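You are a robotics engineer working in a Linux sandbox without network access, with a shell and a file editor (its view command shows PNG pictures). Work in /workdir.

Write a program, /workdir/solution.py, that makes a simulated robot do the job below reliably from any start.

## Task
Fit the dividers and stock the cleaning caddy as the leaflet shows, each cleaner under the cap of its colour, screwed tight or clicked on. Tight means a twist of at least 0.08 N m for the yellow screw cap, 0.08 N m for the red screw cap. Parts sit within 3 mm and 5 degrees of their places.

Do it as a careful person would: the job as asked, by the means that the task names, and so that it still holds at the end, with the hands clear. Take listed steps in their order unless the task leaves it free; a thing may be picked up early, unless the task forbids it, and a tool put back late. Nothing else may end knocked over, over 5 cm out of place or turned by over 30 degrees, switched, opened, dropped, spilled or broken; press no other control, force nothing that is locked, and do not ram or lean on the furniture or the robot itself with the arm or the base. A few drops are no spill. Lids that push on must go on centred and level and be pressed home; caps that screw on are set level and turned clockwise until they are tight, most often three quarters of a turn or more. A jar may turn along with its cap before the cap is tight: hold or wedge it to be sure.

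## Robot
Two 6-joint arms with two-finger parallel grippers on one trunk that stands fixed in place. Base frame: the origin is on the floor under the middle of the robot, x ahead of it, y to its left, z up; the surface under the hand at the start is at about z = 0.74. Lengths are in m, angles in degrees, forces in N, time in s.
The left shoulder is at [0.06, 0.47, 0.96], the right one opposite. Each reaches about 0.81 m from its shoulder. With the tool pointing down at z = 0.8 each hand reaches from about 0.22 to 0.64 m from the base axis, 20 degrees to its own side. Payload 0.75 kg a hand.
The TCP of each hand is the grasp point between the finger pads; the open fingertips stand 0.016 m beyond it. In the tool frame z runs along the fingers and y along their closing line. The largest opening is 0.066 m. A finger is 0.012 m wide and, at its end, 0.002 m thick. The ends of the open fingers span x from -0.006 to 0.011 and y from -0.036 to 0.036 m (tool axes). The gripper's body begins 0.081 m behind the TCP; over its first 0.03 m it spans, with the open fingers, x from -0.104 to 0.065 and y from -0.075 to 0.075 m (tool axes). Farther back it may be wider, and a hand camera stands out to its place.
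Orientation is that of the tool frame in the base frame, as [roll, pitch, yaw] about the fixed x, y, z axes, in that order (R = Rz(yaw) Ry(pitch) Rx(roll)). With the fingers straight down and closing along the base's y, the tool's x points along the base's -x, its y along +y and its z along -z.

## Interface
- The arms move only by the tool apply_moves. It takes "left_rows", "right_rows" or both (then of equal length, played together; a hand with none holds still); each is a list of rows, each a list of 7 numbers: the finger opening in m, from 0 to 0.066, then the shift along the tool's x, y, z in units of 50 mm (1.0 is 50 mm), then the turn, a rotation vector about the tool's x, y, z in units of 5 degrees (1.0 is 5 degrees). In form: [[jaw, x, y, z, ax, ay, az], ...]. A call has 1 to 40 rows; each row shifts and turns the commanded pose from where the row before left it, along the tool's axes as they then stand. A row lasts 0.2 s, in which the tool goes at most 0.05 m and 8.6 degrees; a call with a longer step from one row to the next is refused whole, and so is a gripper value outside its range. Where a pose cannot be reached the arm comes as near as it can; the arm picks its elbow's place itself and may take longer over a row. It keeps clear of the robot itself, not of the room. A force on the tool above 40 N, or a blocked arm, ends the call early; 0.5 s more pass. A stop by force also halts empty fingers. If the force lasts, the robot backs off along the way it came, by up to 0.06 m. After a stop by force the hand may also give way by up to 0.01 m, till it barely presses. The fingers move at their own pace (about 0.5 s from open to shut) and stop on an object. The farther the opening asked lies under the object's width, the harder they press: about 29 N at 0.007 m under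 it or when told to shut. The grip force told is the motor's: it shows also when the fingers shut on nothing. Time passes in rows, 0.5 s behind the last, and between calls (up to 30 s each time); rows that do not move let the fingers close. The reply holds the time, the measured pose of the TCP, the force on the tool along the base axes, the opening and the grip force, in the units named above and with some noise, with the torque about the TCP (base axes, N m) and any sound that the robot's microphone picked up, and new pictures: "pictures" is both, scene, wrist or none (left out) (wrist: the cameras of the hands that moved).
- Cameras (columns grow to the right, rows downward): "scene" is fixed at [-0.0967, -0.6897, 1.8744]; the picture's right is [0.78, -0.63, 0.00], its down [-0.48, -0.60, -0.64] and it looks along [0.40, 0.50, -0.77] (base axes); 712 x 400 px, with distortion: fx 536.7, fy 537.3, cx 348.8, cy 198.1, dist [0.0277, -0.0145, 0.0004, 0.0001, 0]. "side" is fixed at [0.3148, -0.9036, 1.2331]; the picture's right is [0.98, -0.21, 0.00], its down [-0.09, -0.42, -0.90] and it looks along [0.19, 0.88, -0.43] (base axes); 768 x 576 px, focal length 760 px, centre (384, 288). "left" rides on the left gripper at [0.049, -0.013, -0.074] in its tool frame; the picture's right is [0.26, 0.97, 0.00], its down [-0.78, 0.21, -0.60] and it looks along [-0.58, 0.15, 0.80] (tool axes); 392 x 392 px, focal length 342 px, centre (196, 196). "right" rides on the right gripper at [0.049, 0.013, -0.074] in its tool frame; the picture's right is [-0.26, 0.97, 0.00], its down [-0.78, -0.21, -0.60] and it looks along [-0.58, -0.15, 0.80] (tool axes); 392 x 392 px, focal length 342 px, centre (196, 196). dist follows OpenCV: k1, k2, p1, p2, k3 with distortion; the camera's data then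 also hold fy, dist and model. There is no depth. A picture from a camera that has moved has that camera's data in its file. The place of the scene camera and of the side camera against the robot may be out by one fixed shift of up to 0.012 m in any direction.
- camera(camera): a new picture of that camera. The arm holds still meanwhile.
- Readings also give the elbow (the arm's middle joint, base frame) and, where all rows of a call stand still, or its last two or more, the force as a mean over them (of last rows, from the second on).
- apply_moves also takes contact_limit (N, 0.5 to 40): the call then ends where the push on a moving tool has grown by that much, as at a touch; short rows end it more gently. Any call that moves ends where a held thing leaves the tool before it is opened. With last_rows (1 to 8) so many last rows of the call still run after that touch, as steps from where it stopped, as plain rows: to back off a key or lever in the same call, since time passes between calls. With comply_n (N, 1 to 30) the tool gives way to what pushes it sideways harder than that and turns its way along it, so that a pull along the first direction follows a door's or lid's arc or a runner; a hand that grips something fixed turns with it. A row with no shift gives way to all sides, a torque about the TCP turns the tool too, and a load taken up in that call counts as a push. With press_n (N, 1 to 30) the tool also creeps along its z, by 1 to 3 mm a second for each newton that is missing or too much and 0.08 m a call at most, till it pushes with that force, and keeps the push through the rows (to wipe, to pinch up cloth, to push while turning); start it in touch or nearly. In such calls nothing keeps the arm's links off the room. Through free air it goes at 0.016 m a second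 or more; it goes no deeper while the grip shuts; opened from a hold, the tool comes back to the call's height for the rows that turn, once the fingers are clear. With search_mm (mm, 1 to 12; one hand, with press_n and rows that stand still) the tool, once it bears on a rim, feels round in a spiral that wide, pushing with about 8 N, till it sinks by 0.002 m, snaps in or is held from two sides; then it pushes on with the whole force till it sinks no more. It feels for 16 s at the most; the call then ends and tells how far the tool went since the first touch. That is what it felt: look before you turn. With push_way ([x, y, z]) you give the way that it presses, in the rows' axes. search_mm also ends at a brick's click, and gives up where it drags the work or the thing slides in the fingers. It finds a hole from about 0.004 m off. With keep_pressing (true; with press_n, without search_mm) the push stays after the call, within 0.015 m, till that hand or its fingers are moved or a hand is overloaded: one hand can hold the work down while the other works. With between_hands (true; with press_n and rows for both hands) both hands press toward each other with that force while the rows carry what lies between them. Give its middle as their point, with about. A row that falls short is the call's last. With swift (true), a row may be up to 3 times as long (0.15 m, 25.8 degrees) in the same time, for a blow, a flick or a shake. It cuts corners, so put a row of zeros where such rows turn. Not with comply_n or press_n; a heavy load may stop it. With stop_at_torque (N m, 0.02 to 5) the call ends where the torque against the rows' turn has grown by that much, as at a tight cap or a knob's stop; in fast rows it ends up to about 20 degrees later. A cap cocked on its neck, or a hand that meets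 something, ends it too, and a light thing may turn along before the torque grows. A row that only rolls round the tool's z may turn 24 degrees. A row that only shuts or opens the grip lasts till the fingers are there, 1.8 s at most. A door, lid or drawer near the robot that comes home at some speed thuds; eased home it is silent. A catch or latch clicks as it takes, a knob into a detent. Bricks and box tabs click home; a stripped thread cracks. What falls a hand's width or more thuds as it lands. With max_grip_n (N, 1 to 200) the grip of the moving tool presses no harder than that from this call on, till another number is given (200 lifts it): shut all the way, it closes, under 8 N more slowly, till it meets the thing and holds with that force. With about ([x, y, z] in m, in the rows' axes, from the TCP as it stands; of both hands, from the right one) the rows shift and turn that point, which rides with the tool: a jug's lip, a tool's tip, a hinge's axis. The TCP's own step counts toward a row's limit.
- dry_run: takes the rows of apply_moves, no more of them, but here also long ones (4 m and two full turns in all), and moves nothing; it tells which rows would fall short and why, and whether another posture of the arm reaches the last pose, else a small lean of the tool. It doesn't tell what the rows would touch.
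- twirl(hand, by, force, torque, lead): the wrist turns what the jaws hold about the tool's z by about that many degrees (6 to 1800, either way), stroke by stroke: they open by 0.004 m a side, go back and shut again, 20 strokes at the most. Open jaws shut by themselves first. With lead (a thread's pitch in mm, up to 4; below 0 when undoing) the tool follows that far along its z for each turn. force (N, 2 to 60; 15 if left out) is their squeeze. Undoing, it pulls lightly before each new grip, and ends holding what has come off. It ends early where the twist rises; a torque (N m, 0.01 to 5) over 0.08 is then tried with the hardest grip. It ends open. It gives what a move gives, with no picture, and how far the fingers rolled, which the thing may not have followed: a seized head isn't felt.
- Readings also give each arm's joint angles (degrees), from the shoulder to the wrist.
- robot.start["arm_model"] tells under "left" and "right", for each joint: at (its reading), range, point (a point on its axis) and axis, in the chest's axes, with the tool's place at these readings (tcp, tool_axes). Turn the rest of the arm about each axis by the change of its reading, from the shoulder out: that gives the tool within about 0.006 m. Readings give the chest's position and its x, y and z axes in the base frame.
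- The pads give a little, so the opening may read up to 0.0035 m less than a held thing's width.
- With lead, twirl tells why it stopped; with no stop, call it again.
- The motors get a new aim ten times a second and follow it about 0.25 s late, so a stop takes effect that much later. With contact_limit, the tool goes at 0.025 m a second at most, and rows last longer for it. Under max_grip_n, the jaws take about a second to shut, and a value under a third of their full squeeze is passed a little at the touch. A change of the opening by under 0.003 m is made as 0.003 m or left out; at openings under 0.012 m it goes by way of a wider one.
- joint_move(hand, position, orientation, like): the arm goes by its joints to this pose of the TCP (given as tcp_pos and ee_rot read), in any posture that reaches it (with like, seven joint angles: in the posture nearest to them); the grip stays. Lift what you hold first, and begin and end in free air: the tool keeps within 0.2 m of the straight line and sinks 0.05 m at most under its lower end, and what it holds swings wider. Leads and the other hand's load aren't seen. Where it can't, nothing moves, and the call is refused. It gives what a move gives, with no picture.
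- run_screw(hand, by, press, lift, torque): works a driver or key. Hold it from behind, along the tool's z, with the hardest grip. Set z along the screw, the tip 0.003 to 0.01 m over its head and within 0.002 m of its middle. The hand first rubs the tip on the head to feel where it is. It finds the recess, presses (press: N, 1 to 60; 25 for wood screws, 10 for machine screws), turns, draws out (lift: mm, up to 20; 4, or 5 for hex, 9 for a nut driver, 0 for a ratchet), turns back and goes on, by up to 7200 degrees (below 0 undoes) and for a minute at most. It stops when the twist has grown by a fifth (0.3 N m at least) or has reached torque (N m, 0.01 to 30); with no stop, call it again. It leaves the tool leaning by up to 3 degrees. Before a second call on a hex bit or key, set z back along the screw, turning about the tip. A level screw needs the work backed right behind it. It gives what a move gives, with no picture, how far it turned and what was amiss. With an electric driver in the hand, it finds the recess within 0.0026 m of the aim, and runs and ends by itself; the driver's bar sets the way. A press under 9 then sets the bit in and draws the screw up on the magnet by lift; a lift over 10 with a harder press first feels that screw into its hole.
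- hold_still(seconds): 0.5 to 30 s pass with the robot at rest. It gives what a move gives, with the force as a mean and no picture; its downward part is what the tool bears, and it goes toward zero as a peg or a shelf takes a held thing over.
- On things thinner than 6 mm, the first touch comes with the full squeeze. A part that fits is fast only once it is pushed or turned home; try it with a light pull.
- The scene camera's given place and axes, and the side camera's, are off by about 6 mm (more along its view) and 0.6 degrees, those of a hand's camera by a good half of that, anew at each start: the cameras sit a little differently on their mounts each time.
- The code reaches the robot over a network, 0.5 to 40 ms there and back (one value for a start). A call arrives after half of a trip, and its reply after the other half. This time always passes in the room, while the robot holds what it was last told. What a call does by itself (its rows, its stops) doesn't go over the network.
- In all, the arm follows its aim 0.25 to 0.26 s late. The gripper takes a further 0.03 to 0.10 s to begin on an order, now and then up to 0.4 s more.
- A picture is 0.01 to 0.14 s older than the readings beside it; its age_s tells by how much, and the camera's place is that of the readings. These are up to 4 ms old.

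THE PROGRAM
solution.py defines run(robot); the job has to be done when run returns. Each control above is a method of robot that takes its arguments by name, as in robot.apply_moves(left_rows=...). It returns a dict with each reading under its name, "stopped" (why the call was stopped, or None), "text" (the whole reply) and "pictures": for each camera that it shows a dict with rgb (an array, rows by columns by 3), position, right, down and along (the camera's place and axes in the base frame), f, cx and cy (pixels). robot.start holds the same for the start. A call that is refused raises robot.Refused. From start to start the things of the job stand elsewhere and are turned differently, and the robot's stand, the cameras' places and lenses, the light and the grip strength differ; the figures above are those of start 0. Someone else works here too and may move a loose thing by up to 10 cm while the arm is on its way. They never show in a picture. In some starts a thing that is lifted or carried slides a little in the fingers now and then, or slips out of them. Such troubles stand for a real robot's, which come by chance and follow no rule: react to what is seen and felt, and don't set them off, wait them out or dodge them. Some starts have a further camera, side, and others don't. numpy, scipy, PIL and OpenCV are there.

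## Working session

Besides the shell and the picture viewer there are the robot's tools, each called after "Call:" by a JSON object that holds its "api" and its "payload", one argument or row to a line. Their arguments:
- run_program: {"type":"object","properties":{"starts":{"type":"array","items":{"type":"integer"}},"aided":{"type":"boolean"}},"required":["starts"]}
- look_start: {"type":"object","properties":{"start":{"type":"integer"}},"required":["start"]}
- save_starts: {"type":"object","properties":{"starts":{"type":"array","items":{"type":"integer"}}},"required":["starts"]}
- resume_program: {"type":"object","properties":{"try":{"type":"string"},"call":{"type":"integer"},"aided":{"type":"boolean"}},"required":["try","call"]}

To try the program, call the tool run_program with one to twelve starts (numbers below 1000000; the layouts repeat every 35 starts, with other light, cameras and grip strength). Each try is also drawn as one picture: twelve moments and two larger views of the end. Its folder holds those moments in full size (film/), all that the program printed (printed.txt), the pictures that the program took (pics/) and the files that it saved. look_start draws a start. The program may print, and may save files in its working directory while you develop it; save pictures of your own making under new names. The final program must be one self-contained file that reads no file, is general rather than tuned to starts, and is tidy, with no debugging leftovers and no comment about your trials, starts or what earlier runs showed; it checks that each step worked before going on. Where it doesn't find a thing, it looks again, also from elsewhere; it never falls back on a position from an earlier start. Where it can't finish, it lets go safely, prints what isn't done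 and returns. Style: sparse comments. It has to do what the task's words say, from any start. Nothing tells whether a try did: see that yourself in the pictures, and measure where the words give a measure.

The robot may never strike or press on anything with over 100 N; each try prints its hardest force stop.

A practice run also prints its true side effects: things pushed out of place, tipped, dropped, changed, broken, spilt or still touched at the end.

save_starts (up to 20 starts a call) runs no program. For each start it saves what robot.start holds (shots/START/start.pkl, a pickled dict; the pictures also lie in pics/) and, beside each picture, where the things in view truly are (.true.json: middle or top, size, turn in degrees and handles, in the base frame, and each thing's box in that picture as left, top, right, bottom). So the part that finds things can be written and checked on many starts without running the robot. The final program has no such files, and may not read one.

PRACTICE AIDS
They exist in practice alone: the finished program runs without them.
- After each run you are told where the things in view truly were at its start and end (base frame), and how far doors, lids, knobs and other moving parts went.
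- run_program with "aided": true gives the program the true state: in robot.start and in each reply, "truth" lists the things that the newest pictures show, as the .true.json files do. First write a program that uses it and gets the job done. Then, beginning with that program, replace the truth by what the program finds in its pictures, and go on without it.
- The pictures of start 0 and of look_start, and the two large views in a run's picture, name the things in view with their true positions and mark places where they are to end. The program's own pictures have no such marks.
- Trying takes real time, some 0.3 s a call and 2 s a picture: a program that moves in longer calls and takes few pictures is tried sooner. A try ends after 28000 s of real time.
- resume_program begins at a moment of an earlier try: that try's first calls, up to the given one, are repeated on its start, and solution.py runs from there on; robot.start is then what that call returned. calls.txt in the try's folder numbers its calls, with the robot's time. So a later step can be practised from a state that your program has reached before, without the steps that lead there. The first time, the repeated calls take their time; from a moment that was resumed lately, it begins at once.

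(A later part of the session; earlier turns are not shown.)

```bash
cd /workdir && cat src/k_caps.py src/l_job.py
```

```text
STROKE = 100 * DEG
TWIST = 0.15
PUSHES = (14, 21, 28, 33)


class Capping(Placing):
    """Screwing and clicking caps on, with the left hand."""

    def sweep(self, cap, centre):
        """The tool's poses through that stroke about a screw cap which leaves the open fingers the most room."""
        options = []
        for yaw in np.radians(np.arange(-180, 180, 10)):
            poses = [frame(centre, pointing(yaw - turn)) for turn in np.linspace(0, STROKE, 7)]
            joints = [self.left.joints(T, 3 * DEG) for T in poses]
            if all(q is not None for q in joints) and np.abs(np.diff(joints, axis=0)).max() < 1:
                room = min(self.room(carry(T, hand_skin(OPEN)), [cap, self.host(cap)]) for T in poses)
                options.append((min(room, 0.012) - 0.002 * abs(joints[3][5]), poses))
        if not options:
            raise Trouble(f"the {cap.name} is out of reach")
        return max(options, key=lambda option: option[0])[1]

    def set_on(self, cap):
        """Lower a cap until it rests on its cleaner; the hand still holds it."""
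        arm, cleaner, sweep = self.left, self.host(cap), ()
        rest, above = CAP_RESTS[cleaner.kind] - CAP_SEATS[cleaner.kind], cleaner.height - CAP_SEATS[cleaner.kind]
        self.take(arm, cap, above + 0.012, above + 0.015)
        if cap.kind == "screw cap":
            sweep = self.sweep(cap, self.over(arm, rest)[:3, 3])
            cap.seat = standing(*cap.seat[:3, 3], heading(inv(cleaner.where()) @ sweep[0] @ cap.pose))
        self.bring(arm, above + 0.015, sweep)
        self.line_up(arm, above + 0.006, 1.3 * MM)
        self.move(arm, self.over(arm, rest - 0.002), pace=0.003, free=False)
        cleaner.loosen(spread(1, 0, 0.5, 1))
        cap.loosen(spread(0.5, 1, 1, 0))
        self.watch(cap)
        off = self.off(cap, raised(cap.seat, rest))
        print('   set on',off/U); tr(self,cap.paint)  # dbg
        if norm(off[:2]) > 3 * MM or off[2] > 4.5 * MM or norm(off[3:5]) > 5 * DEG:
            raise Trouble(f"the {cap.name} does not sit level on the {cleaner.name}")

    def leave_on(self, cap, height):
        """The fingers have let go: the cap is taken to lie on its cleaner, which may have been shifted."""
        self.left.held = None
        cap.put(standing(0, 0, height), spread(0.7, 2.5, 1.5, 0), self.host(cap))
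        self.host(cap).hand_to(self.caddy)
        self.stand(self.host(cap), CADDY_FLOOR, spread(3, 0.3, 0.2, 12 if cap.kind == "screw cap" else 1))
        self.caddy.loosen(spread(1, 0, 0, 0.5))

    def sits(self, cap, height):
        self.watch(cap)
        off = self.off(cap, standing(0, 0, height))
        print('   sits',off/U); tr(self,cap.paint)  # dbg
        return norm(off[:2]) < 3 * MM and off[2] < 3 * MM and norm(off[3:5]) < 5 * DEG

    def fasten(self, cap):
        cap.put(standing(0, 0, CAP_SEATS[self.host(cap).kind]), spread(0.3, 0.4, 0.3, 0), self.host(cap))
        cap.fast = True

    def click_on(self, cap):
        arm, cleaner = self.left, self.host(cap)
        if cap.parent is not cleaner or not self.sits(cap, CAP_RESTS[cleaner.kind]):
            self.heard = ""
            self.set_on(cap)
            self.let_go(arm, cleaner, 0.035)
            self.leave_on(cap, CAP_RESTS[cleaner.kind])
            if not self.sits(cap, CAP_RESTS[cleaner.kind]):
                raise Trouble(f"the {cap.name} lies askew")
        if "snap" not in self.heard:
            self.press(arm, cap.top(), PUSHES, "snap")
            self.leave_on(cap, CAP_SEATS[cleaner.kind])
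        if not self.sits(cap, CAP_SEATS[cleaner.kind]) or "snap" not in self.heard:
            raise Trouble(f"the {cap.name} does not click on")
        self.fasten(cap)

    def straddle(self, cap):
        """Bring the open fingers down on both sides of a screw cap that lies on its bottle."""
        arm = self.left
        tool, arm.jaw = self.sweep(cap, cap.top() + UP * (PAD[2] - 0.3 * cap.height))[0], 2 * cap.half[0] + 0.016
        self.travel({arm: self.drawn_in(arm, raised(tool, 0.03))})
        self.move(arm, tool, pace=SLOW)

    def screw_on(self, cap):
        """Turn the cap stroke by stroke; it is tight when the bottle, wedged in its cell, stops three in a row."""
        arm, bottle, stops = self.left, self.host(cap), 0
        if cap.parent is bottle:
            self.straddle(cap)
        else:
            self.set_on(cap)
        start = raised(arm.where(), -0.002)
        self.leave_on(cap, CAP_SEATS["bottle"] + 0.002)
        for stroke in range(16):
            if stroke:
                arm.jaw = 2 * cap.half[0] + 0.014
                self.move(arm, start, free=False)
            reply = self.call("twirl", hand=arm.name, by=STROKE / DEG, force=15, torque=TWIST, lead=3)
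            arm.jaw = min(arm.width, OPEN)
            self.take_aim(arm)
            stops = stops + 1 if "torque asked" in (reply["stopped"] or "") else 0
            if stops == 3:
                break
        self.move(arm, self.drawn_in(arm, raised(arm.where(), 0.04)), pace=0.015)
        self.jaws(arm, OPEN)
        if not self.sits(cap, CAP_SEATS["bottle"]):
            self.unscrew(cap)
            raise Trouble(f"the {cap.name} did not take the thread")
        if stops < 3:
            raise Trouble(f"the {cap.name} is not tight yet")
        self.fasten(cap)

    def unscrew(self, cap):
        arm = self.left
        self.straddle(cap)
        self.call("twirl", hand=arm.name, by=-900, force=20, lead=-3)
        if arm.width < 2 * cap.half[0] + 0.003:
            arm.jaw, arm.held, arm.gripped = 0, cap, arm.width
            cap.put(frame(PAD * UP + UP * 0.7 * cap.height, pointing(0)), spread(2, 3, 2, 0), arm)
        else:
            arm.jaw = min(arm.width, OPEN)
        self.take_aim(arm)
BENCH = standing(0.3, 0.03, TABLE, -np.pi / 2)
ATTEMPTS = 6


class Job(Capping):
    """The leaflet's steps, each checked and tried again if need be."""

    tray_place = None

    def hand_for(self, thing):
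        return self.left if thing in self.caps + self.dividers else self.right

    def at_bench(self, slack):
        off = gap(self.caddy.where(), BENCH)
        return self.caddy.parent is None and norm(off[:2]) < 0.012 * slack and abs(off[5]) < 6 * DEG * slack

    def fetch_caddy(self, caddy):
        """Bring the caddy to where both hands reach it upright, its label to the front."""
        arm, eye = self.right, self.left
        for _ in range(4):
            if self.at_bench(1):
                return
            if arm.held is None:
                turn = wrap(heading(BENCH) - heading(caddy.where()))
                places = [(200 * share, standing(*BENCH[:3, 3] + (0.05 * share, -0.1 * share, 0), heading(BENCH) - share * turn))
                          for share in (0, 0.3, 0.6, 1)]
                grip, caddy.seat = self.choose(arm, caddy, places, 0.03, 0.03)
                self.travel({eye: self.home(eye)})
                self.pick(arm, caddy, grip, 0.03)
            place, routes = caddy.seat, []
            for x, y, lift in product((0.34, 0.38, 0.3), (-0.04, -0.09, 0.02), (0.03, 0.05)):
                vias = [standing(x, y, TABLE + lift, heading(T)) for T in (caddy.where(), place)] + [raised(place, lift)]
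                path = self.route(arm, [self.holding(arm, T) for T in vias], STEADY)
                if path:
                    routes.append((min(0.01, *(self.clearance(arm, arm.reached(q)) for q in path)), path))
            if not routes:
                raise Trouble("the caddy has no way to go")
            print('   caddy room',max(r[0] for r in routes))  # dbg
            self.follow({arm: max(routes, key=lambda route: route[0])[1]})
            self.post(arm, caddy.centre(), [self.holding(arm, place), arm.where()])
            self.look(eye, [caddy])
            self.move(arm, self.holding(arm, raised(place, 0.008)), pace=SLOW)
            self.look(eye, [caddy])
            self.move(arm, self.holding(arm, place), pace=0.005, free=False)
            self.let_go(arm, None)
            self.stand(caddy, TABLE, spread(3, 0.2, 0.1, 2))
            self.watch(caddy)
        raise Trouble("the caddy is not at the work place")

    def slide_tray(self, shift):
        """Slide the tray of dividers and caps, with the fingers astride its nearest divider."""
        arm, handle, load = self.left, self.dividers[2], self.loose(self.dividers + self.caps)
        grip, _ = self.choose(arm, handle, [], 0.03, 0.03)
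        tool = frame(shift + 0.006 * shift / norm(shift)) @ self.reach_for(arm, handle, grip)
        arm.jaw = 0.012
        self.move(arm, self.leaned(arm, tool, tool[:3, 3]), pace=0.005, free=False)
        for thing in load:
            thing.doubted = True
            if thing in self.dividers:
                thing.put(frame(shift) @ thing.pose, spread(6, 1, 2, 4))
        self.jaws(arm, 0.026)
        self.back_off(arm, 0.05)
        for thing in load:
            if thing.doubted:
                self.seek(arm, thing)

    def bring_in_reach(self, divider):
        """Draw the tray nearer for a divider that stands too far off, and slide it back before the last one."""
        last = self.dividers[2]
        for _ in range(3):
            outward = divider.centre() - self.left.shoulder
            away = divider.where()[:3, 1] * (1, 1, 0) * np.sign(outward @ divider.where()[:3, 1])
            beyond, drawn = outward @ away - 0.6, (self.tray_place - last.centre()) @ away
            if divider is not last and beyond > 0.02:
                self.slide_tray(-beyond * away)
            elif divider is last and drawn > 0.035:
                self.slide_tray((drawn - 0.02) * away)
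            else:
                return

    def fit_divider(self, divider):
        arm = self.left
        if divider.origin is None:
            self.bring_in_reach(divider)
        if not self.seated(divider):
            self.take(arm, divider, 0.04, 0.075)
            self.bring(arm, 0.075)
            self.line_up(arm, 0.066, 1.6 * MM)
            for height in (0.045, 0.022, 0.004):
                self.move(arm, self.over(arm, height), pace=0.005, free=False)
                self.caddy.loosen(spread(1, 0, 0, 0.5))
                divider.loosen(spread(0.5, 0.5, 1, 1))
                self.watch(divider)
                print('   off',self.off(divider,divider.seat)/U)  # dbg
                off = self.off(divider, divider.seat)
                if off[2] > height + 0.01 or norm(off[3:5]) > 3.5 * DEG:
                    raise Trouble(f"the {divider.name} does not go down")
            self.let_go(arm, self.caddy)
            divider.put(divider.seat, spread(1.5, 2.5, 1.5, 1.5), self.caddy)
            self.watch(divider)
            print('   END off',self.off(divider,divider.seat)/U)  # dbg
            if not self.seated(divider):
                raise Trouble(f"the {divider.name} is not down in its place")
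        divider.put(divider.seat, spread(0.4, 0.3, 0.4, 0.2), self.caddy)
        divider.fast = True

    def seated(self, divider):
        """Its ends are hidden by the walls, which also hold them: what counts is its height and its face."""
        if divider.seat is None or divider.parent in self.arms:
            return False
        off = gap(np.eye(4), inv(self.caddy.where() @ divider.seat) @ divider.where())
        return abs(off[0]) < 0.012 and abs(off[1]) < 4.5 * MM and off[2] < 4 * MM and norm(off[3:]) < 5 * DEG

    def off_cell(self, cleaner):
        return self.off(cleaner, self.seats(cleaner)[0][1])

    def in_cell(self, cleaner):
        off = self.off_cell(cleaner)
        return cleaner.parent not in self.arms and norm(off[:2]) < 0.015 and off[2] < 0.01

    def centred(self, cleaner, within=1.9 * MM):
        off = self.off_cell(cleaner)
        print('   END off',cleaner.name,off/U)  # dbg
        return self.in_cell(cleaner) and norm(off[:2]) < within and abs(off[5]) < within / MM * 1.5 * DEG

    def stock(self, cleaner):
        arm = self.right
        if not self.in_cell(cleaner):
            self.take(arm, cleaner, 0.03, 0.075)
            self.bring(arm, 0.075)
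            self.line_up(arm, 0.073, 3.5 * MM)
            self.move(arm, self.over(arm, 0.007), pace=0.012)
            self.set_down(arm)
        self.centred(cleaner)  # dbg
        if not self.in_cell(cleaner):
            raise Trouble(f"the {cleaner.name} is not in its cell")
        cleaner.hand_to(self.caddy)

    def centre(self, cleaner):
        """Lift a closed cleaner a little by its cap, and stand it square in the middle of its cell."""
        for k in range(4):
            if self.centred(cleaner, (1.8 + 0.1 * k) * MM):
                return
            self.take(self.left, cleaner, 0.007, 0.007)
            self.bring(self.left, 0.007)
            self.set_down(self.left)
        raise Trouble(f"the {cleaner.name} is not in the middle of its cell")

    def inspect(self, caddy):
        """Measure the stocked caddy from four sides, and put right what the fingers have nudged."""
        closed = [cleaner for cleaner, cap in zip(self.cleaners, self.caps) if cap.fast]
        for _ in range(4):
            caddy.loosen(spread(1.5, 0, 0, 1))
            for cleaner in closed:
                cleaner.loosen(spread(2, 0, 0, 2))
            found = set()
            for arm, turn in product(self.arms, (35, -35)):
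                target = carry(caddy.where(), (0.03 * arm.side, 0, 0.08))
                self.travel({arm: self.vantage(arm, target, self.bearing(arm, target) + turn * DEG, -10 * DEG, 0.27)})
                found |= {thing for thing, share in self.look(arm, [caddy, *self.caps]).items() if share > GOOD_FIT}
            for thing in [caddy] + [self.cap_on(cleaner) for cleaner in closed]:
                if thing not in found:
                    raise Trouble(f"the {thing.name} is not seen where it should be")
            astray = [cleaner for cleaner in closed if not self.centred(cleaner, 2.1 * MM)]
            if not astray:
                return
            for cleaner in astray:
                self.centre(cleaner)
        raise Trouble("not every cleaner stays in the middle of its cell")

    def come_clear(self):
        """Let go of what has slipped or was missed, and raise both hands."""
        for arm in self.arms:
            if arm.held and abs(arm.width - arm.gripped) > min(4 * MM, 0.6 * arm.gripped):
                lost, arm.held = arm.held, None
                print(f"the {lost.name} slipped out")
                lost.hand_to(None)
                self.stand(lost, TABLE if lost is self.caddy else TABLE + TRAY, spread(10, 2, 0.2, 10))
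            if arm.held is None:
                self.jaws(arm, arm.width + 0.011)
            self.back_off(arm, 0.03 if arm.where()[2, 3] > 0.88 else 0.06)
            if arm.held is None:
                self.jaws(arm, OPEN)

    def recover(self, thing, afresh):
        """Find the thing and its host again; afresh, a held thing is first put back for a new grip."""
        self.come_clear()
        for arm in self.arms:
            if arm.held and afresh:
                self.put_back(arm)
        for lost in dict.fromkeys([self.caddy, self.host(thing), thing]):
            if not any(lost.rides_on(arm) for arm in self.arms) and not (lost.parent and self.cap_on(lost)):
                self.seek(self.hand_for(lost), lost)

    def attempt(self, step, thing):
        self.failed_posts = []
        for k in range(ATTEMPTS):
            try:
                if k:
                    self.recover(thing, afresh=k % 3 == 0)
                step(thing)
                return True
            except Trouble as trouble:
                print(f"trouble: {trouble}")
                tr(self,thing.name.split()[0])  # dbg
        return False

    def prepare(self, _):
        self.survey()
        for thing in self.things:
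            if thing.pose is None:
                self.seek(self.hand_for(thing), thing)
        self.find_label()
        self.tray_place = self.dividers[2].centre()

    def steps(self):
        """What to do, with what, how it is called, and whether the later steps depend on it."""
        yield self.prepare, self.caddy, "find the things", True
        yield self.fetch_caddy, self.caddy, "bring the caddy to the work place", True
        for divider in self.dividers:
            yield self.fit_divider, divider, f"fit the {divider.name}", True
        for cleaner in self.cleaners:
            yield self.stock, cleaner, f"stock the {cleaner.name}", True
        for cleaner, cap in zip(self.cleaners, self.caps):
            yield self.screw_on if cap.kind == "screw cap" else self.click_on, cap, f"close the {cleaner.name}", False
            if cap.fast:
                yield self.centre, cleaner, f"centre the {cleaner.name}", False
        yield self.inspect, self.caddy, "check the stocked caddy", False

    def empty_hands(self):
        self.come_clear()
        for arm in self.arms:
            try:
                if arm.held:
                    self.put_back(arm)
            except Trouble:
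                down = arm.where()[:3, :3].T @ -UP * 0.1
                self.call("apply_moves", **{arm.name + "_rows": [[arm.jaw, *down.tolist(), 0, 0, 0]] * 40}, contact_limit=15)
                arm.aim = arm.read
                self.release(arm, None)
                self.back_off(arm, 0.08)

    def work(self):
        """Go through the steps and take the hands away; returns what is left undone."""
        undone, stuck = [], False
        for step, thing, name, needed in self.steps():
            if stuck:
                undone.append(name)
            elif not self.attempt(step, thing):
                undone.append(name)
                try:
                    self.empty_hands()
                    stuck = needed
                except Trouble:
                    stuck = True
        for arm in self.arms:
            try:
                self.travel({arm: self.home(arm)})
            except Trouble:
                undone.append(f"take the {arm.name} hand away")
        return undone


def run(robot):
    undone = Job(robot).work()
    print("not done: " + "; ".join(undone) if undone else "the caddy is stocked")
```

```bash
cd /workdir && cat rec.py shadow.py devrun.py x1.py build.py g.sh ov.py ed.py; cat lib.py; ls runs; df -h /workdir | tail -1
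```

```text
# python3 rec.py RUN SRCDIR : replay an aided run with the code that made it, and record the belief operations -> runs/RUN/ops.pkl
import glob,sys,pickle,io,contextlib
for _f in sorted(glob.glob(sys.argv[2]+'/*.py')): exec(compile(open(_f).read(),_f,'exec'))
exec(open('devrun.py').read());SAVE=False
_l=open('lib.py').read();exec(_l[_l.index('class Replay'):_l.index('def truth_of')])
d=glob.glob('runs/'+sys.argv[1]+'*')[0];L=pickle.load(open(d+'/log.pkl','rb'))
R=Replay(L);job=Job(Logged(R));ops=[];depth=[0]
nm=lambda x:None if x is None else x.name
def wrap_(cls,name,rec):
    f=getattr(cls,name)
    def g(s,*a,**k):
        top=depth[0]==0;depth[0]+=1
        flags=({a_.name:nm(a_.held) for a_ in job.arms},[t.name for t in job.things if t.fast],{t.name:t.seat for t in job.things})
        try: return f(s,*a,**k)
        finally:
            depth[0]-=1
            if top: ops.append((name,R.n,flags,rec(s,*a,**k)))
    setattr(cls,name,g)
wrap_(Body,'call',lambda s,*a,**k:())
wrap_(Search,'survey',lambda s:())
wrap_(Body,'look',lambda s,arm,first=():(arm.name,[t.name for t in first]))
wrap_(Search,'study',lambda s,arm,pic,wanted:(arm.name,[t.name for t in wanted]))
wrap_(Search,'read_label',lambda s,arm,pic:(arm.name,))
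wrap_(Node,'loosen',lambda s,sig:(s.name,sig))
wrap_(Node,'hand_to',lambda s,p:(s.name,nm(p)))
wrap_(Node,'put',lambda s,pose,sig,parent=None:(s.name,pose,sig,nm(parent)))
wrap_(Handling,'stand',lambda s,t,z,sig:(t.name,z,sig))
_sq=Handling.squared
def squared(s,thing,tool,point):
    if sys._getframe(1).f_code.co_name=='pick': ops.append(('squared',R.n,None,(thing.name,point)))
    return _sq(s,thing,tool,point)
Handling.squared=squared
try:
    with contextlib.redirect_stdout(io.StringIO()): job.work()
except (AssertionError,IndexError) as e: print('diverged',e)
print(R.n,'of',len(L),'calls',len(ops),'ops');pickle.dump(ops,open(d+'/ops.pkl','wb'))
# python3 shadow.py RUN [upto] [pics a-b] : feed a recorded run's pictures to the present src, and score the estimates against the truth
from lib import *
import io,contextlib,os
from PIL import ImageDraw
d=glob.glob('runs/'+sys.argv[1]+'*')[0];L=pickle.load(open(d+'/log.pkl','rb'));ops=pickle.load(open(d+'/ops.pkl','rb'))
upto=int(sys.argv[2]) if len(sys.argv)>2 else 1e9
if os.environ.get('PATCH'): exec(open(os.environ['PATCH']).read())
job=Job(Replay(L));N={x.name:x for x in job.things+list(job.arms)+[job.rack]};N[None]=None
out=open(f'v/shadow_{sys.argv[1]}{os.environ.get("TAG","")}.txt','w');T={};E=[];t0=time.time();os.makedirs('v/ov',exist_ok=True)
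def true_of(th,things):
    c=[t for t in things if th.name.startswith(tname(t['name']))]
    return np.array(min(c,key=lambda t:norm(np.array(t['centre'])-th.centre()))['centre']) if c else None
for name,n,flags,a in ops:
    if n>upto: break
    if flags:
        for arm in job.arms: arm.held=N[flags[0][arm.name]]
        for t in job.things: t.fast=t.name in flags[1];t.seat=flags[2][t.name]
    with contextlib.redirect_stdout(out):
        if name=='survey': job.survey()
        elif name=='call':
            for arm in job.arms: arm.sense(L[n][2])
        elif name in('look','study','read_label'):
            arm=N[a[0]];pic=Picture(L[n][2]['pictures'][arm.name])
            if name=='read_label': job.read_label(arm,pic);continue
            def shoot(arm): arm.took(pic);return pic
            job.shoot=shoot;first=[N[x] for x in a[1]]
            sh=job.look(arm,first) if name=='look' else job.study(arm,shoot(arm),first)
            if os.environ.get('OV') and n in map(int,os.environ['OV'].split()):
                im=overlay(job,arm,pic,1.25);ImageDraw.Draw(im).text((3,3),str(n),fill=(255,0,0));im.save(f'v/ov/{n}.png')
            now=L[n][2].get('truth',());c=true_of(job.caddy,now)
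            line=[]
            for th in job.known():
                host=job.host(th)
                if th is job.caddy or (th.parent is None) or (th.fast and th in job.dividers): continue
                a_,b_=true_of(th,now),true_of(host,now)
                if a_ is None or b_ is None or norm((a_-b_)[:2])>0.13: continue
                e=(th.centre()-host.centre()-a_+b_)/MM;focus=th in first
                E.append((n,th.name,th.parent in job.arms,focus,e,arm.name))
                if norm(e[:2])>2.2 or abs(e[2])>3: line.append(f'{th.name}{"*"*focus} {e.round(1).tolist()}')
            print(n,arm.name[0],' '.join(f"{t.name[:2]}{t.name.split()[-1][:3]}:{v:.2f}" for t,v in sh.items()),'ERR '+'; '.join(line) if line else '')
        elif name=='loosen': N[a[0]].loosen(ADAPT(name,N[a[0]],a[1]) if 'ADAPT' in globals() else a[1])
        elif name=='hand_to': N[a[0]].hand_to(N[a[1]])
        elif name=='put':
            N[a[0]].put(a[1],ADAPT(name,N[a[0]],a[2]) if 'ADAPT' in globals() else a[2],N[a[3]])
        elif name=='stand': job.stand(N[a[0]],a[1],a[2])
        elif name=='squared': th=N[a[0]];th.pose=inv(job.squared(th,inv(th.pose),a[1]))
for label,sel in (('held div',lambda e:e[2] and 'div' in e[1]),('held cleaner',lambda e:e[2] and 'div' not in e[1] and 'cap' not in e[1]),('held cap',lambda e:e[2] and 'cap' in e[1]),('resting cleaner',lambda e:not e[2] and 'div' not in e[1] and 'cap' not in e[1]),('resting cap',lambda e:not e[2] and 'cap' in e[1])):
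    x=np.array([norm(e[4][:2]) for e in E if sel(e) and (e[5]=='right' or not e[2])] or [0])
    print('%-16s n %4d  median %.1f  p90 %.1f  max %.1f  >2.5: %d'%(label,len(x),np.median(x),np.percentile(x,90),x.max(),(x>2.5).sum()))
out.close();print('refits',open(out.name).read().count('refit'),'%.0fs'%(time.time()-t0))
import pickle,time,os,sys
from PIL import Image,ImageDraw
np.set_printoptions(suppress=True,linewidth=200,formatter={'float':lambda x:'%6.2f'%x})
U=np.repeat([MM,DEG],3)
_src=open('/workdir/lib.py').read();exec(_src[_src.index('def tname'):_src.index('class _U')])
class Logged:
    def __init__(s,robot,n=0): s.robot=robot;s.start=robot.start;s.Refused=robot.Refused;s.n=n;s.L=[('start',{},robot.start)];s.last=robot.start;s.truth={};s.note(robot.start)
    def note(s,r):
        s.last=r
    def __getattr__(s,name):
        def f(**kw):
            r=getattr(s.robot,name)(**kw);s.n+=1;s.L.append((name,kw,r));s.note(r)
            odd=[l for l in r['text'].split('\n') if l and not l.startswith(('left_','right_','chest','t:')) and 'joints allow' not in l and not(name=='camera' and 'png' in l)]
            if name!='camera':
                odd=[l for l in odd if not l.startswith(('stops so far','stopped:'))]
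                hs=[h for h in('left','right') if h+'_rows' in kw or kw.get('hand')==h]
                print(f"[{s.n}] {r['t']:.0f}s",name if name!='apply_moves' else max(len(kw.get(h+'_rows',())) for h in hs),{k:v for k,v in kw.items() if 'rows' not in k and name!='joint_move' and k!='max_grip_n'} or '',*[f"{h[0]} {r[h+'_tcp_pos']} w{r[h+'_grip_width']} g{r[h+'_grasp_force']} F{r[h+'_contact_force']}" for h in hs],r['stopped'] or '',odd or '')
            return r
        return f
def instrument(cls):
    obs,mv=cls.observe,cls.move
    def observe(s,arm,pic,things):
        sh=obs(s,arm,pic,things);print(f'   [{s.robot.n}] {arm.name} sees',' '.join(f"{t.name.replace(' ','_')[:10]}:{v:.2f}" for t,v in sh.items()))
        if SAVE:
            im=overlay(s,arm,pic,1.25);ImageDraw.Draw(im).text((3,3),f'{s.robot.n} {arm.name}',fill=(255,0,0));os.makedirs('ov',exist_ok=True);im.save(f'ov/{s.robot.n:03d}{arm.name[0]}.jpg',quality=90)
        return sh
    def move(s,arm,*goals,**kw):
        mv(s,arm,*goals,**kw);print('        miss',gap(goals[-1],arm.where())/U,'sag',arm.sag/DEG)
    cls.observe,cls.move=observe,move
SAVE=True
class _P(pickle.Pickler):
    def persistent_id(s,o):
        if isinstance(o,type) and globals().get(o.__name__) is o and o.__module__==_P.__module__: return o.__name__
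        if isinstance(o,Logged): return 'None'
class _U(pickle.Unpickler):
    def persistent_load(s,n): return globals().get(n)
def checkpoint(job,tag):
    _P(open(f'ck_{tag}.pkl','wb')).dump((job.robot.n,job));print('=== checkpoint',tag,'call',job.robot.n)
def restore(robot,path):
    n,job=_U(open('/workdir/runs/'+path,'rb')).load();job.robot=Logged(robot,n);return job
def dump(job): pickle.dump(job.robot.L,open('log.pkl','wb'))
def tr(job,*names):
    if 'truth' not in job.robot.start: return
    r=job.robot.robot.camera(camera='scene');job.robot.n+=1;job.robot.L.append(('camera',{},r))
    for t in r.get('truth',()):
        if any(n in t['name'] for n in names): print('      TRUE',*[v if k in('name','centre') else f'{k}={v}' for k,v in t.items() if k not in('box','size','handles')])

def judge(job):
    if 'truth' not in job.robot.start: return
    T={}
    for c in('scene','left','right'):
        r=job.robot.robot.camera(camera=c);job.robot.n+=1;job.robot.L.append(('camera',{},r))
        for t in r.get('truth',()): T[(t['name'],tuple(t['centre']))]=t
    c=[t for t in T.values() if 'caddy' in t['name']][0];F=standing(*c['centre'][:2],TABLE,c['yaw']*DEG)
    print('JUDGE caddy',c['centre'],c['yaw'],'est',job.caddy.centre(),heading(job.caddy.where())/DEG)
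    for t in T.values():
        p=carry(inv(F),t['centre'])/MM
        if norm(p[:2])<130 and t is not c: print('JUDGE  %-18s'%t['name'],p,'yaw',int(wrap(t['yaw']-c['yaw'],360)),'tilt',t['tilt'],'foot',round((t['foot_top_z'][0]-TABLE)/MM))
_attempt=Job.attempt
def attempt(s,step,thing):
    out=sys.stdout
    if step.__name__=='prepare': sys.stdout=open('quiet.txt','w')
    ok=_attempt(s,step,thing);sys.stdout=out
    print('===',step.__name__,thing.name,ok,'call',s.robot.n,'t',[r['t'] for _,_,r in s.robot.L if 't' in r][-1])
    return ok
Job.attempt=attempt
def run(robot):
    instrument(Job);job=Job(Logged(robot))
    try:
        undone=job.work();judge(job);print('UNDONE',undone)
    finally: dump(job)
import glob,sys
def source(debug=True):
    s='\n\n'.join(open(f).read().rstrip()+'\n' for f in sorted(glob.glob('/workdir/src/*.py')))
    return s if debug else '\n'.join(l for l in s.split('\n') if not l.endswith('# dbg'))
if __name__=='__main__':
    s=source(len(sys.argv)>1)
    for extra in sys.argv[1:]: s+='\n\n'+open(extra).read()
    open('/workdir/solution.py','w').write(s);compile(s,'solution.py','exec');print(len(s.split('\n')),'lines')
#!/bin/bash
grep -E "^===.*False|trouble|slipped|meet|heard|stopped|UNDONE|Error|${2:-xxxx}" runs/$1*/printed.txt | cut -c1-${3:-200}
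import sys,glob
from mont import mont
d=glob.glob('runs/'+sys.argv[1]+'*')[0];cols=int(sys.argv[2]);sc=float(sys.argv[3])
fs=[]
for a in sys.argv[4:]:
    if '-' in a:
        lo,hi=map(int,a.split('-'));fs+=[f for f in sorted(glob.glob(d+'/ov/*.jpg')) if lo<=int(f.split('/')[-1][:3])<=hi]
    else: fs+=glob.glob(f'{d}/ov/{int(a):03d}*.jpg')
mont(fs,'v/m.png',cols,sc)
def sub(f,a,b,n=1):
    s=open('/workdir/src/'+f).read(); assert s.count(a)==n,(f,a,s.count(a)); open('/workdir/src/'+f,'w').write(s.replace(a,b))
import glob,pickle,time,sys
for _f in sorted(glob.glob('/workdir/src/*.py')): exec(compile(open(_f).read(),_f,'exec'))
import truth as TR
from PIL import Image
from mont import mont
np.set_printoptions(suppress=True,linewidth=200,formatter={'float':lambda x:'%6.2f'%x})
U=np.repeat([MM,DEG],3)
def tname(n):
    w=n.split()
    if n=='cleaning caddy': return 'caddy'
    if w[-1] in('cap','lid'): return w[0]+' cap'
    return n
def true_pose(things,thing):
    c=[t for t in things if thing.name.startswith(tname(t['name']))]
    if not c: return None
    t=min(c,key=lambda t:np.linalg.norm(np.array(t['centre'])-thing.centre()))
    return t
def errs(sc,things):
    for th in sc.known():
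        t=true_pose(things,th)
        if t is None: continue
        per={'caddy':np.pi,'divider':np.pi,'bottle':np.pi/2}.get(th.kind)
        print('   %-16s'%th.name,(th.centre()-t['centre'])/MM,'%5.1f'%(wrap(heading(th.where())-t['yaw']*DEG,per)/DEG if per else 0),'sd',np.sqrt(np.diag(sc.belief.P)[th.slots])/U)
def overlay(sc,arm,pic,scale=1.5,things=None):
    im=cv2.resize(pic.rgb,None,fx=scale,fy=scale,interpolation=cv2.INTER_CUBIC);C=arm.camera.where()
    arm.fingers.solids=finger_shapes(round(arm.width,4),True)
    for th in (things or sc.known())+[arm.fingers]:
        if th.pose is None: continue
        o=Outline(pic,th,inv(C)@th.where(),sc.pieces(C,th))
        if len(o.uv)==0: continue
        off,w=o.search(pic,3);good=((abs(off)<1.1)&(w>.08)).any(1)
        for uv,g in zip(o.uv,good): cv2.circle(im,tuple(int(x) for x in ((uv+.5)*scale-.5)*8),8,(255,0,255) if g else (0,255,255),-1,8,3)
    return Image.fromarray(im)
class Replay:
    Refused=KeyError
    def __init__(s,L): s.L=L;s.start=L[0][2];s.n=0
    def __getattr__(s,name):
        def f(**kw):
            s.n+=1;assert s.L[s.n][0]==name,(s.n,name,s.L[s.n][0]);return s.L[s.n][2]
        return f
def truth_of(L):
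    T={}
    for _,_,r in L:
        for t in r.get('truth',()): T[(t['name'],round(t['centre'][0],2) if t['name']=='short divider' else 0)]=t
    return list(T.values())
class _U(pickle.Unpickler):
    def persistent_load(s,n): return globals().get(n)
def load_ck(path): return _U(open('/workdir/runs/'+path,'rb')).load()
003_start0
004_start0
004_start3
005_start30
006_start0
007_start0
008_start0
009_start1
009_start2
009_start4
009_start5
009_start7
009_start9
010_start1
011_start1
012_start1
013_start1
014_start2
015_start3
016_start3
017_start3
018_start4
019_start4
020_start6
021_start11
022_start11
022_start15
022_start25
023_start11
024_start25
025_start25
026_start27
/dev/vda        252G  3.3G   78G   4% /
```

```bash
cd /workdir && export OMP_NUM_THREADS=1 && time python3 shadow.py 026 && grep -n "refit" v/shadow_026.txt | cut -c1-160
```

```text
held div         n   26  median 1.7  p90 3.6  max 7.8  >2.5: 8
held cleaner     n   31  median 1.3  p90 3.7  max 7.3  >2.5: 5
held cap         n   22  median 1.0  p90 3.9  max 8.6  >2.5: 3
resting cleaner  n  903  median 0.9  p90 1.7  max 6.9  >2.5: 22
resting cap      n  513  median 0.3  p90 1.3  max 3.8  >2.5: 10
refits 33 44s
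1:   refit caddy 0.19 -> 0.85 [ 22.23   5.64   2.09  -0.41   4.06  -6.04]
2:   refit blue can 0.04 -> 0.85 [ -7.51  22.72  13.12  -0.75   0.35   0.21]
3:   refit blue can 0.52 -> 0.85 [ -8.88   5.70   3.47  -0.38  -0.12   0.68]
9:   refit blue can 0.29 -> 0.68 [ -8.41  -4.75  -5.55   0.08   0.22  -0.03]
19:   refit long divider 0.54 -> 1.00 [  1.00  -0.29  -3.03   5.48   1.45   1.34]
45:   refit short divider 1 0.57 -> 0.90 [ -1.26   1.93  11.09   0.60  -2.07  -0.03]
47:   refit short divider 1 0.50 -> 0.96 [  6.12   5.90  -2.19  -2.49  -2.11  -4.82]
60:   refit short divider 1 0.46 -> 0.94 [  3.50  -0.76   0.75  -0.42   1.17  -0.01]
65:   refit short divider 1 0.52 -> 1.00 [  4.56  -1.05  -0.49   3.05   4.00   1.85]
68:   refit purple cap 0.02 -> 0.73 [ 11.10  29.83  16.80  -0.06   0.21  -0.51]
70:   refit blue cap 0.03 -> 0.97 [ 13.34  28.21  14.88   0.01   0.25  -0.61]
85:   refit short divider 2 0.55 -> 0.96 [  1.52   4.68   2.44  -5.29   4.01   2.20]
89:   refit caddy 0.37 -> 0.66 [ -0.07   0.63   7.44  -0.23   0.08  -0.16]
94:   refit caddy 0.29 -> 0.67 [ -0.90   1.24   6.42   0.02  -0.50   0.08]
96:   refit yellow bottle 0.11 -> 0.64 [ -1.56  -2.91  -5.54   5.73  -2.27   0.06]
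98:   refit caddy 0.34 -> 0.67 [ -0.46   1.16   5.03  -0.03  -0.16   0.02]
101:   refit yellow bottle 0.58 -> 0.74 [  3.94   2.28  -2.34  -1.82   6.67   0.59]
103:   refit yellow bottle 0.38 -> 0.58 [  3.04  -3.37  -1.12  -1.03  -4.61   5.05]
120:   refit blue can 0.59 -> 0.81 [  1.95  -1.75  -1.70   0.71   0.30   0.66]
191:   refit green shaker 0.38 -> 0.82 [  0.61  -2.19  -4.78   0.29  -0.31  -0.01]
193:   refit blue can 0.43 -> 0.73 [ -3.02  -0.92  -0.72  -0.01   0.03   0.01]
200:   refit green cap 0.55 -> 0.99 [ -0.52  -0.47   0.33 -11.83   0.57  -3.42]
203:   refit blue can 0.05 -> 0.59 [  3.63   3.23   1.45   0.01   0.07   0.01]
210:   refit blue cap 0.00 -> 0.82 [ -2.40  -3.68  -0.62  -0.64   0.15   2.64]
215:   refit green cap 0.06 -> 0.84 [ -1.10  -6.37  -4.03  -0.13  -0.83   0.79]
219:   refit blue can 0.47 -> 0.85 [  1.80   3.96   2.21   0.06  -0.48   0.56]
231:   refit blue can 0.48 -> 0.67 [  2.51   3.05   2.16   0.08   0.53  -0.35]
232:   refit blue cap 0.46 -> 0.63 [ -2.67  -3.55  -2.96  -0.80  -0.04  -2.05]
236:   refit purple cap 0.08 -> 0.84 [ -3.52  -5.68  -2.28  -4.41   0.08  -0.73]
239:   refit orange can 0.50 -> 0.75 [ -1.86   6.27   4.62   0.06   0.27  -0.59]
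240:   refit purple cap 0.14 -> 0.91 [ -2.40  -3.98  -2.07  -0.10  -0.02   0.04]
271:   refit blue cap 0.06 -> 0.94 [  4.11  -4.83  -4.23  -0.03   0.04  -0.88]
279:   refit blue cap 0.08 -> 0.87 [  3.62  -4.10  -3.59  -0.00  -0.80   0.16]
real	0m45.026s
user	0m44.547s
sys	0m0.395s
```

```bash
cd /workdir && sed -n 10,125p v/shadow_026.txt | cut -c1-220
```

```text
34 l sh2:0.49 lodiv:0.97 sh1:0.58 blcan:0.68 orcan:0.92 pusha:0.75 blcap:0.82 grcap:0.97 
43 l lodiv:0.93 orcap:0.00 pucap:1.00 
45 l lodiv:0.97 yecap:1.00 
47 l cacad:1.00 lodiv:0.88 sh2:0.68 blcap:1.00 orcap:1.00 pucap:0.82 
49 l lodiv:0.44 sh1:0.57 blcan:0.68 pusha:0.74 
58 l cacad:0.80 lodiv:0.76 
59 r cacad:0.57 lodiv:0.87 sh1:0.88 
61 l cacad:0.76 lodiv:0.78 
62 r cacad:0.55 lodiv:0.88 sh1:0.88 
   refit long divider 0.54 -> 1.00 [  1.00  -0.29  -3.03   5.48   1.45   1.34]
64 l cacad:0.96 lodiv:1.00 ERR long divider* [-0.6, -3.1, 11.6]
65 r cacad:0.58 lodiv:0.90 sh1:0.88 blcap:1.00 orcap:1.00 pucap:1.00 ERR long divider* [-1.8, -2.0, 2.1]
74 r cacad:0.47 lodiv:0.90 blcap:1.00 orcap:0.97 pucap:0.97 
77 l cacad:0.84 lodiv:0.76 ERR long divider* [-1.6, -1.6, 2.3]
78 r cacad:0.57 lodiv:0.83 sh1:1.00 sh2:0.79 
80 l cacad:1.00 lodiv:0.74 
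81 r cacad:0.59 lodiv:0.84 sh1:1.00 sh2:0.79 blcap:1.00 
83 l cacad:1.00 lodiv:0.87 
84 r cacad:0.54 lodiv:0.92 sh1:1.00 blcap:1.00 orcap:1.00 pucap:1.00 ERR long divider* [-2.0, -1.2, 0.7]
86 l lodiv:1.00 
87 r cacad:0.54 lodiv:0.92 sh1:1.00 blcap:1.00 orcap:1.00 pucap:1.00 ERR long divider* [-2.2, -1.5, 1.3]
89 l  
90 r cacad:0.55 lodiv:0.89 sh1:1.00 blcap:1.00 orcap:1.00 pucap:1.00 ERR long divider* [-1.9, -1.6, 1.4]
94 l cacad:0.57 lodiv:0.91 blcan:0.81 rebot:0.96 
95 r cacad:0.58 lodiv:0.84 sh1:1.00 blcap:1.00 orcap:1.00 pucap:1.00 ERR long divider* [-0.9, -2.0, 0.4]
97 l sh1:0.95 sh2:0.72 blcan:0.64 orcan:0.92 pusha:0.70 grcap:0.00 
105 l sh1:0.89 lodiv:0.85 
106 r cacad:0.84 sh1:0.97 lodiv:0.62 
110 l sh1:0.94 lodiv:0.83 
111 r cacad:0.86 sh1:1.00 lodiv:0.65 
113 l sh1:0.94 lodiv:0.83 
114 r cacad:0.86 sh1:0.98 lodiv:0.63 
116 l sh1:1.00 lodiv:0.89 
117 r cacad:0.86 sh1:0.93 
119 l sh1:1.00 lodiv:0.79 ERR short divider 1* [-0.8, -3.6, -0.6]
   refit short divider 1 0.57 -> 0.90 [ -1.26   1.93  11.09   0.60  -2.07  -0.03]
120 r cacad:0.89 sh1:0.90 orcap:1.00 ERR short divider 1* [2.1, 7.5, -2.8]
   refit short divider 1 0.50 -> 0.96 [  6.12   5.90  -2.19  -2.49  -2.11  -4.82]
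122 l sh1:0.96 ERR short divider 1* [4.1, -7.7, 2.6]
123 r cacad:0.70 sh1:0.79 ERR short divider 1* [4.1, -0.5, 1.2]
132 r cacad:0.59 lodiv:0.61 sh1:0.91 
135 l sh1:0.73 lodiv:0.78 ERR short divider 1* [2.3, 0.3, 0.4]
136 r cacad:0.97 sh1:0.99 lodiv:0.97 orcap:1.00 
138 l sh1:0.91 lodiv:0.74 
139 r cacad:0.96 sh1:0.97 lodiv:0.97 orcap:1.00 
141 l sh1:1.00 lodiv:0.83 
142 r cacad:0.93 sh1:0.91 lodiv:0.81 orcap:1.00 
144 l sh1:1.00 lodiv:0.76 ERR short divider 1* [-0.1, -2.6, -0.8]
145 r cacad:0.95 sh1:0.78 lodiv:0.72 
147 l sh1:0.56 
   refit short divider 1 0.46 -> 0.94 [  3.50  -0.76   0.75  -0.42   1.17  -0.01]
148 r cacad:0.96 sh1:0.94 ERR short divider 1* [-3.2, -1.7, -0.3]
152 l sh1:0.82 lodiv:0.67 ERR short divider 1* [0.8, -2.3, 0.9]
153 r cacad:0.75 sh1:0.98 lodiv:0.91 orcap:1.00 ERR short divider 1* [-2.8, -2.4, -0.8]
165 r cacad:0.53 lodiv:0.67 sh1:0.60 sh2:0.82 yecap:1.00 blcap:1.00 orcap:0.97 pucap:0.97 grcap:1.00 ERR short divider 1 [-2.6, -2.0, -0.8]
   refit short divider 1 0.52 -> 1.00 [  4.56  -1.05  -0.49   3.05   4.00   1.85]
168 l cacad:0.70 lodiv:0.83 sh1:1.00 blcan:0.64 
170 l sh2:0.95 yecap:1.00 grcap:0.85 recap:0.00 
   refit purple cap 0.02 -> 0.73 [ 11.10  29.83  16.80  -0.06   0.21  -0.51]
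180 l sh2:0.91 yecap:1.00 grcap:1.00 pucap:0.73 recap:1.00 
   refit blue cap 0.03 -> 0.97 [ 13.34  28.21  14.88   0.01   0.25  -0.61]
182 l cacad:0.93 sh1:0.71 blcap:0.97 orcap:1.00 pucap:0.93 recap:1.00 
184 l sh2:0.57 blcan:0.66 pusha:0.74 blcap:0.80 grcap:0.89 
193 l sh2:0.74 lodiv:0.75 sh1:0.78 
194 r cacad:0.90 sh2:0.97 sh1:0.66 
196 l sh2:1.00 lodiv:0.72 sh1:0.72 
197 r cacad:0.94 sh2:0.97 sh1:0.66 
199 l sh2:0.90 lodiv:0.85 ERR short divider 2* [0.1, 3.2, -0.6]
200 r cacad:0.76 sh2:0.92 sh1:0.67 ERR short divider 2* [0.3, 2.6, -1.9]
202 l cacad:0.95 ERR short divider 2* [-2.2, 2.1, -1.3]
203 r cacad:0.97 sh2:0.96 sh1:0.67 ERR short divider 2* [-2.5, 2.5, -1.0]
205 l cacad:0.97 
206 r cacad:0.95 sh2:0.70 sh1:0.66 ERR short divider 2* [-1.7, 2.4, -1.1]
210 l sh2:0.92 lodiv:0.61 sh1:0.95 
211 r cacad:0.96 sh2:0.79 ERR short divider 2* [-3.2, -0.8, -0.2]
   refit short divider 2 0.55 -> 0.96 [  1.52   4.68   2.44  -5.29   4.01   2.20]
222 r cacad:0.67 lodiv:0.61 sh1:0.87 sh2:0.96 yecap:1.00 orcap:1.00 pucap:0.96 recap:0.94 
225 l cacad:0.71 lodiv:0.90 sh1:0.83 sh2:0.94 pucap:1.00 
227 r yebot:0.99 cacad:0.91 blcan:0.86 orcan:0.92 grsha:0.90 pusha:0.91 rebot:0.96 blcap:0.95 pucap:0.83 
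   refit caddy 0.37 -> 0.66 [ -0.07   0.63   7.44  -0.23   0.08  -0.16]
234 l cacad:0.66 yebot:0.86 sh1:1.00 sh2:0.67 ERR yellow bottle* [-1.3, 4.4, 0.1]
235 r yebot:0.70 orcap:1.00 ERR yellow bottle* [-1.7, 5.9, 0.0]
239 l cacad:0.71 yebot:0.84 sh1:0.95 sh2:0.73 ERR yellow bottle* [-1.3, 5.0, -0.0]
240 r yebot:0.71 orcap:1.00 ERR yellow bottle* [-1.5, 5.4, -0.0]
   refit caddy 0.29 -> 0.67 [ -0.90   1.24   6.42   0.02  -0.50   0.08]
242 l cacad:0.67 yebot:0.79 sh1:1.00 ERR yellow bottle* [-0.3, 8.0, 1.2]
   refit yellow bottle 0.11 -> 0.64 [ -1.56  -2.91  -5.54   5.73  -2.27   0.06]
243 r yebot:0.64 lodiv:0.94 yecap:0.95 ERR yellow bottle* [-0.4, 7.3, 2.2]
   refit caddy 0.34 -> 0.67 [ -0.46   1.16   5.03  -0.03  -0.16   0.02]
246 l cacad:0.67 yebot:0.72 sh1:1.00 pucap:0.93 ERR yellow bottle* [-0.9, 8.1, 1.4]
247 r yebot:0.57 lodiv:0.92 sh2:0.73 yecap:0.88 ERR yellow bottle* [-1.3, 3.5, 0.5]
   refit yellow bottle 0.58 -> 0.74 [  3.94   2.28  -2.34  -1.82   6.67   0.59]
250 l cacad:0.64 yebot:0.74 sh1:0.93 ERR yellow bottle* [1.4, 4.9, 1.5]
   refit yellow bottle 0.38 -> 0.58 [  3.04  -3.37  -1.12  -1.03  -4.61   5.05]
251 r yebot:0.58 lodiv:0.96 sh2:0.86 yecap:0.89 ERR yellow bottle* [-0.9, 2.9, -0.1]
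260 l cacad:0.67 yebot:0.63 sh1:0.88 ERR yellow bottle* [-1.3, 5.3, -0.7]
261 r yebot:0.93 yecap:1.00 orcap:1.00 ERR yellow bottle* [-1.2, 3.7, -0.8]
263 r blcan:0.96 orcan:1.00 pusha:0.88 rebot:0.82 ERR yellow bottle [-1.3, 3.7, -0.7]
270 l cacad:0.69 blcan:0.93 lodiv:0.74 sh1:0.92 sh2:0.84 yebot:0.97 
271 r cacad:1.00 blcan:0.66 sh1:0.62 blcap:1.00 orcap:1.00 grcap:1.00 recap:1.00 
273 l cacad:0.79 blcan:0.95 lodiv:0.73 sh1:0.84 sh2:0.68 yebot:0.97 
274 r cacad:1.00 blcan:0.69 blcap:1.00 orcap:1.00 grcap:0.97 recap:1.00 
276 l cacad:0.75 blcan:0.97 lodiv:0.73 sh1:0.92 yebot:0.96 
277 r blcan:0.65 lodiv:0.66 sh1:0.66 yebot:0.95 blcap:1.00 orcap:1.00 grcap:0.98 pucap:0.98 
281 l cacad:0.70 blcan:0.97 lodiv:0.73 sh1:0.84 yebot:0.97 
282 r blcan:0.61 lodiv:0.67 yebot:0.88 blcap:1.00 orcap:1.00 grcap:0.98 pucap:0.98 
288 l cacad:0.76 blcan:0.95 lodiv:0.74 sh1:0.92 yebot:0.97 
289 r cacad:0.97 blcan:0.68 sh1:0.61 yebot:0.76 blcap:1.00 orcap:1.00 grcap:0.97 pucap:0.98 recap:1.00 
291 r orcan:0.74 grsha:0.92 pusha:0.81 
300 l cacad:0.97 orcan:1.00 yebot:0.81 blcan:0.75 
   refit blue can 0.59 -> 0.81 [  1.95  -1.75  -1.70   0.71   0.30   0.66]
301 r cacad:0.85 orcan:0.76 blcan:0.81 blcap:0.90 grcap:1.00 pucap:0.93 
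303 l cacad:0.94 orcan:1.00 yebot:0.80 blcan:1.00 ERR blue can [-1.2, 1.9, -1.6]
304 r cacad:0.68 orcan:0.65 blcap:0.98 grcap:1.00 pucap:1.00 ERR blue can [-1.2, 2.0, -1.4]
310 l cacad:0.95 orcan:1.00 yebot:0.81 blcan:1.00 ERR orange can* [1.6, 3.0, -1.1]
311 r cacad:0.85 orcan:0.84 blcan:0.91 blcap:1.00 grcap:0.97 pucap:0.96 
```

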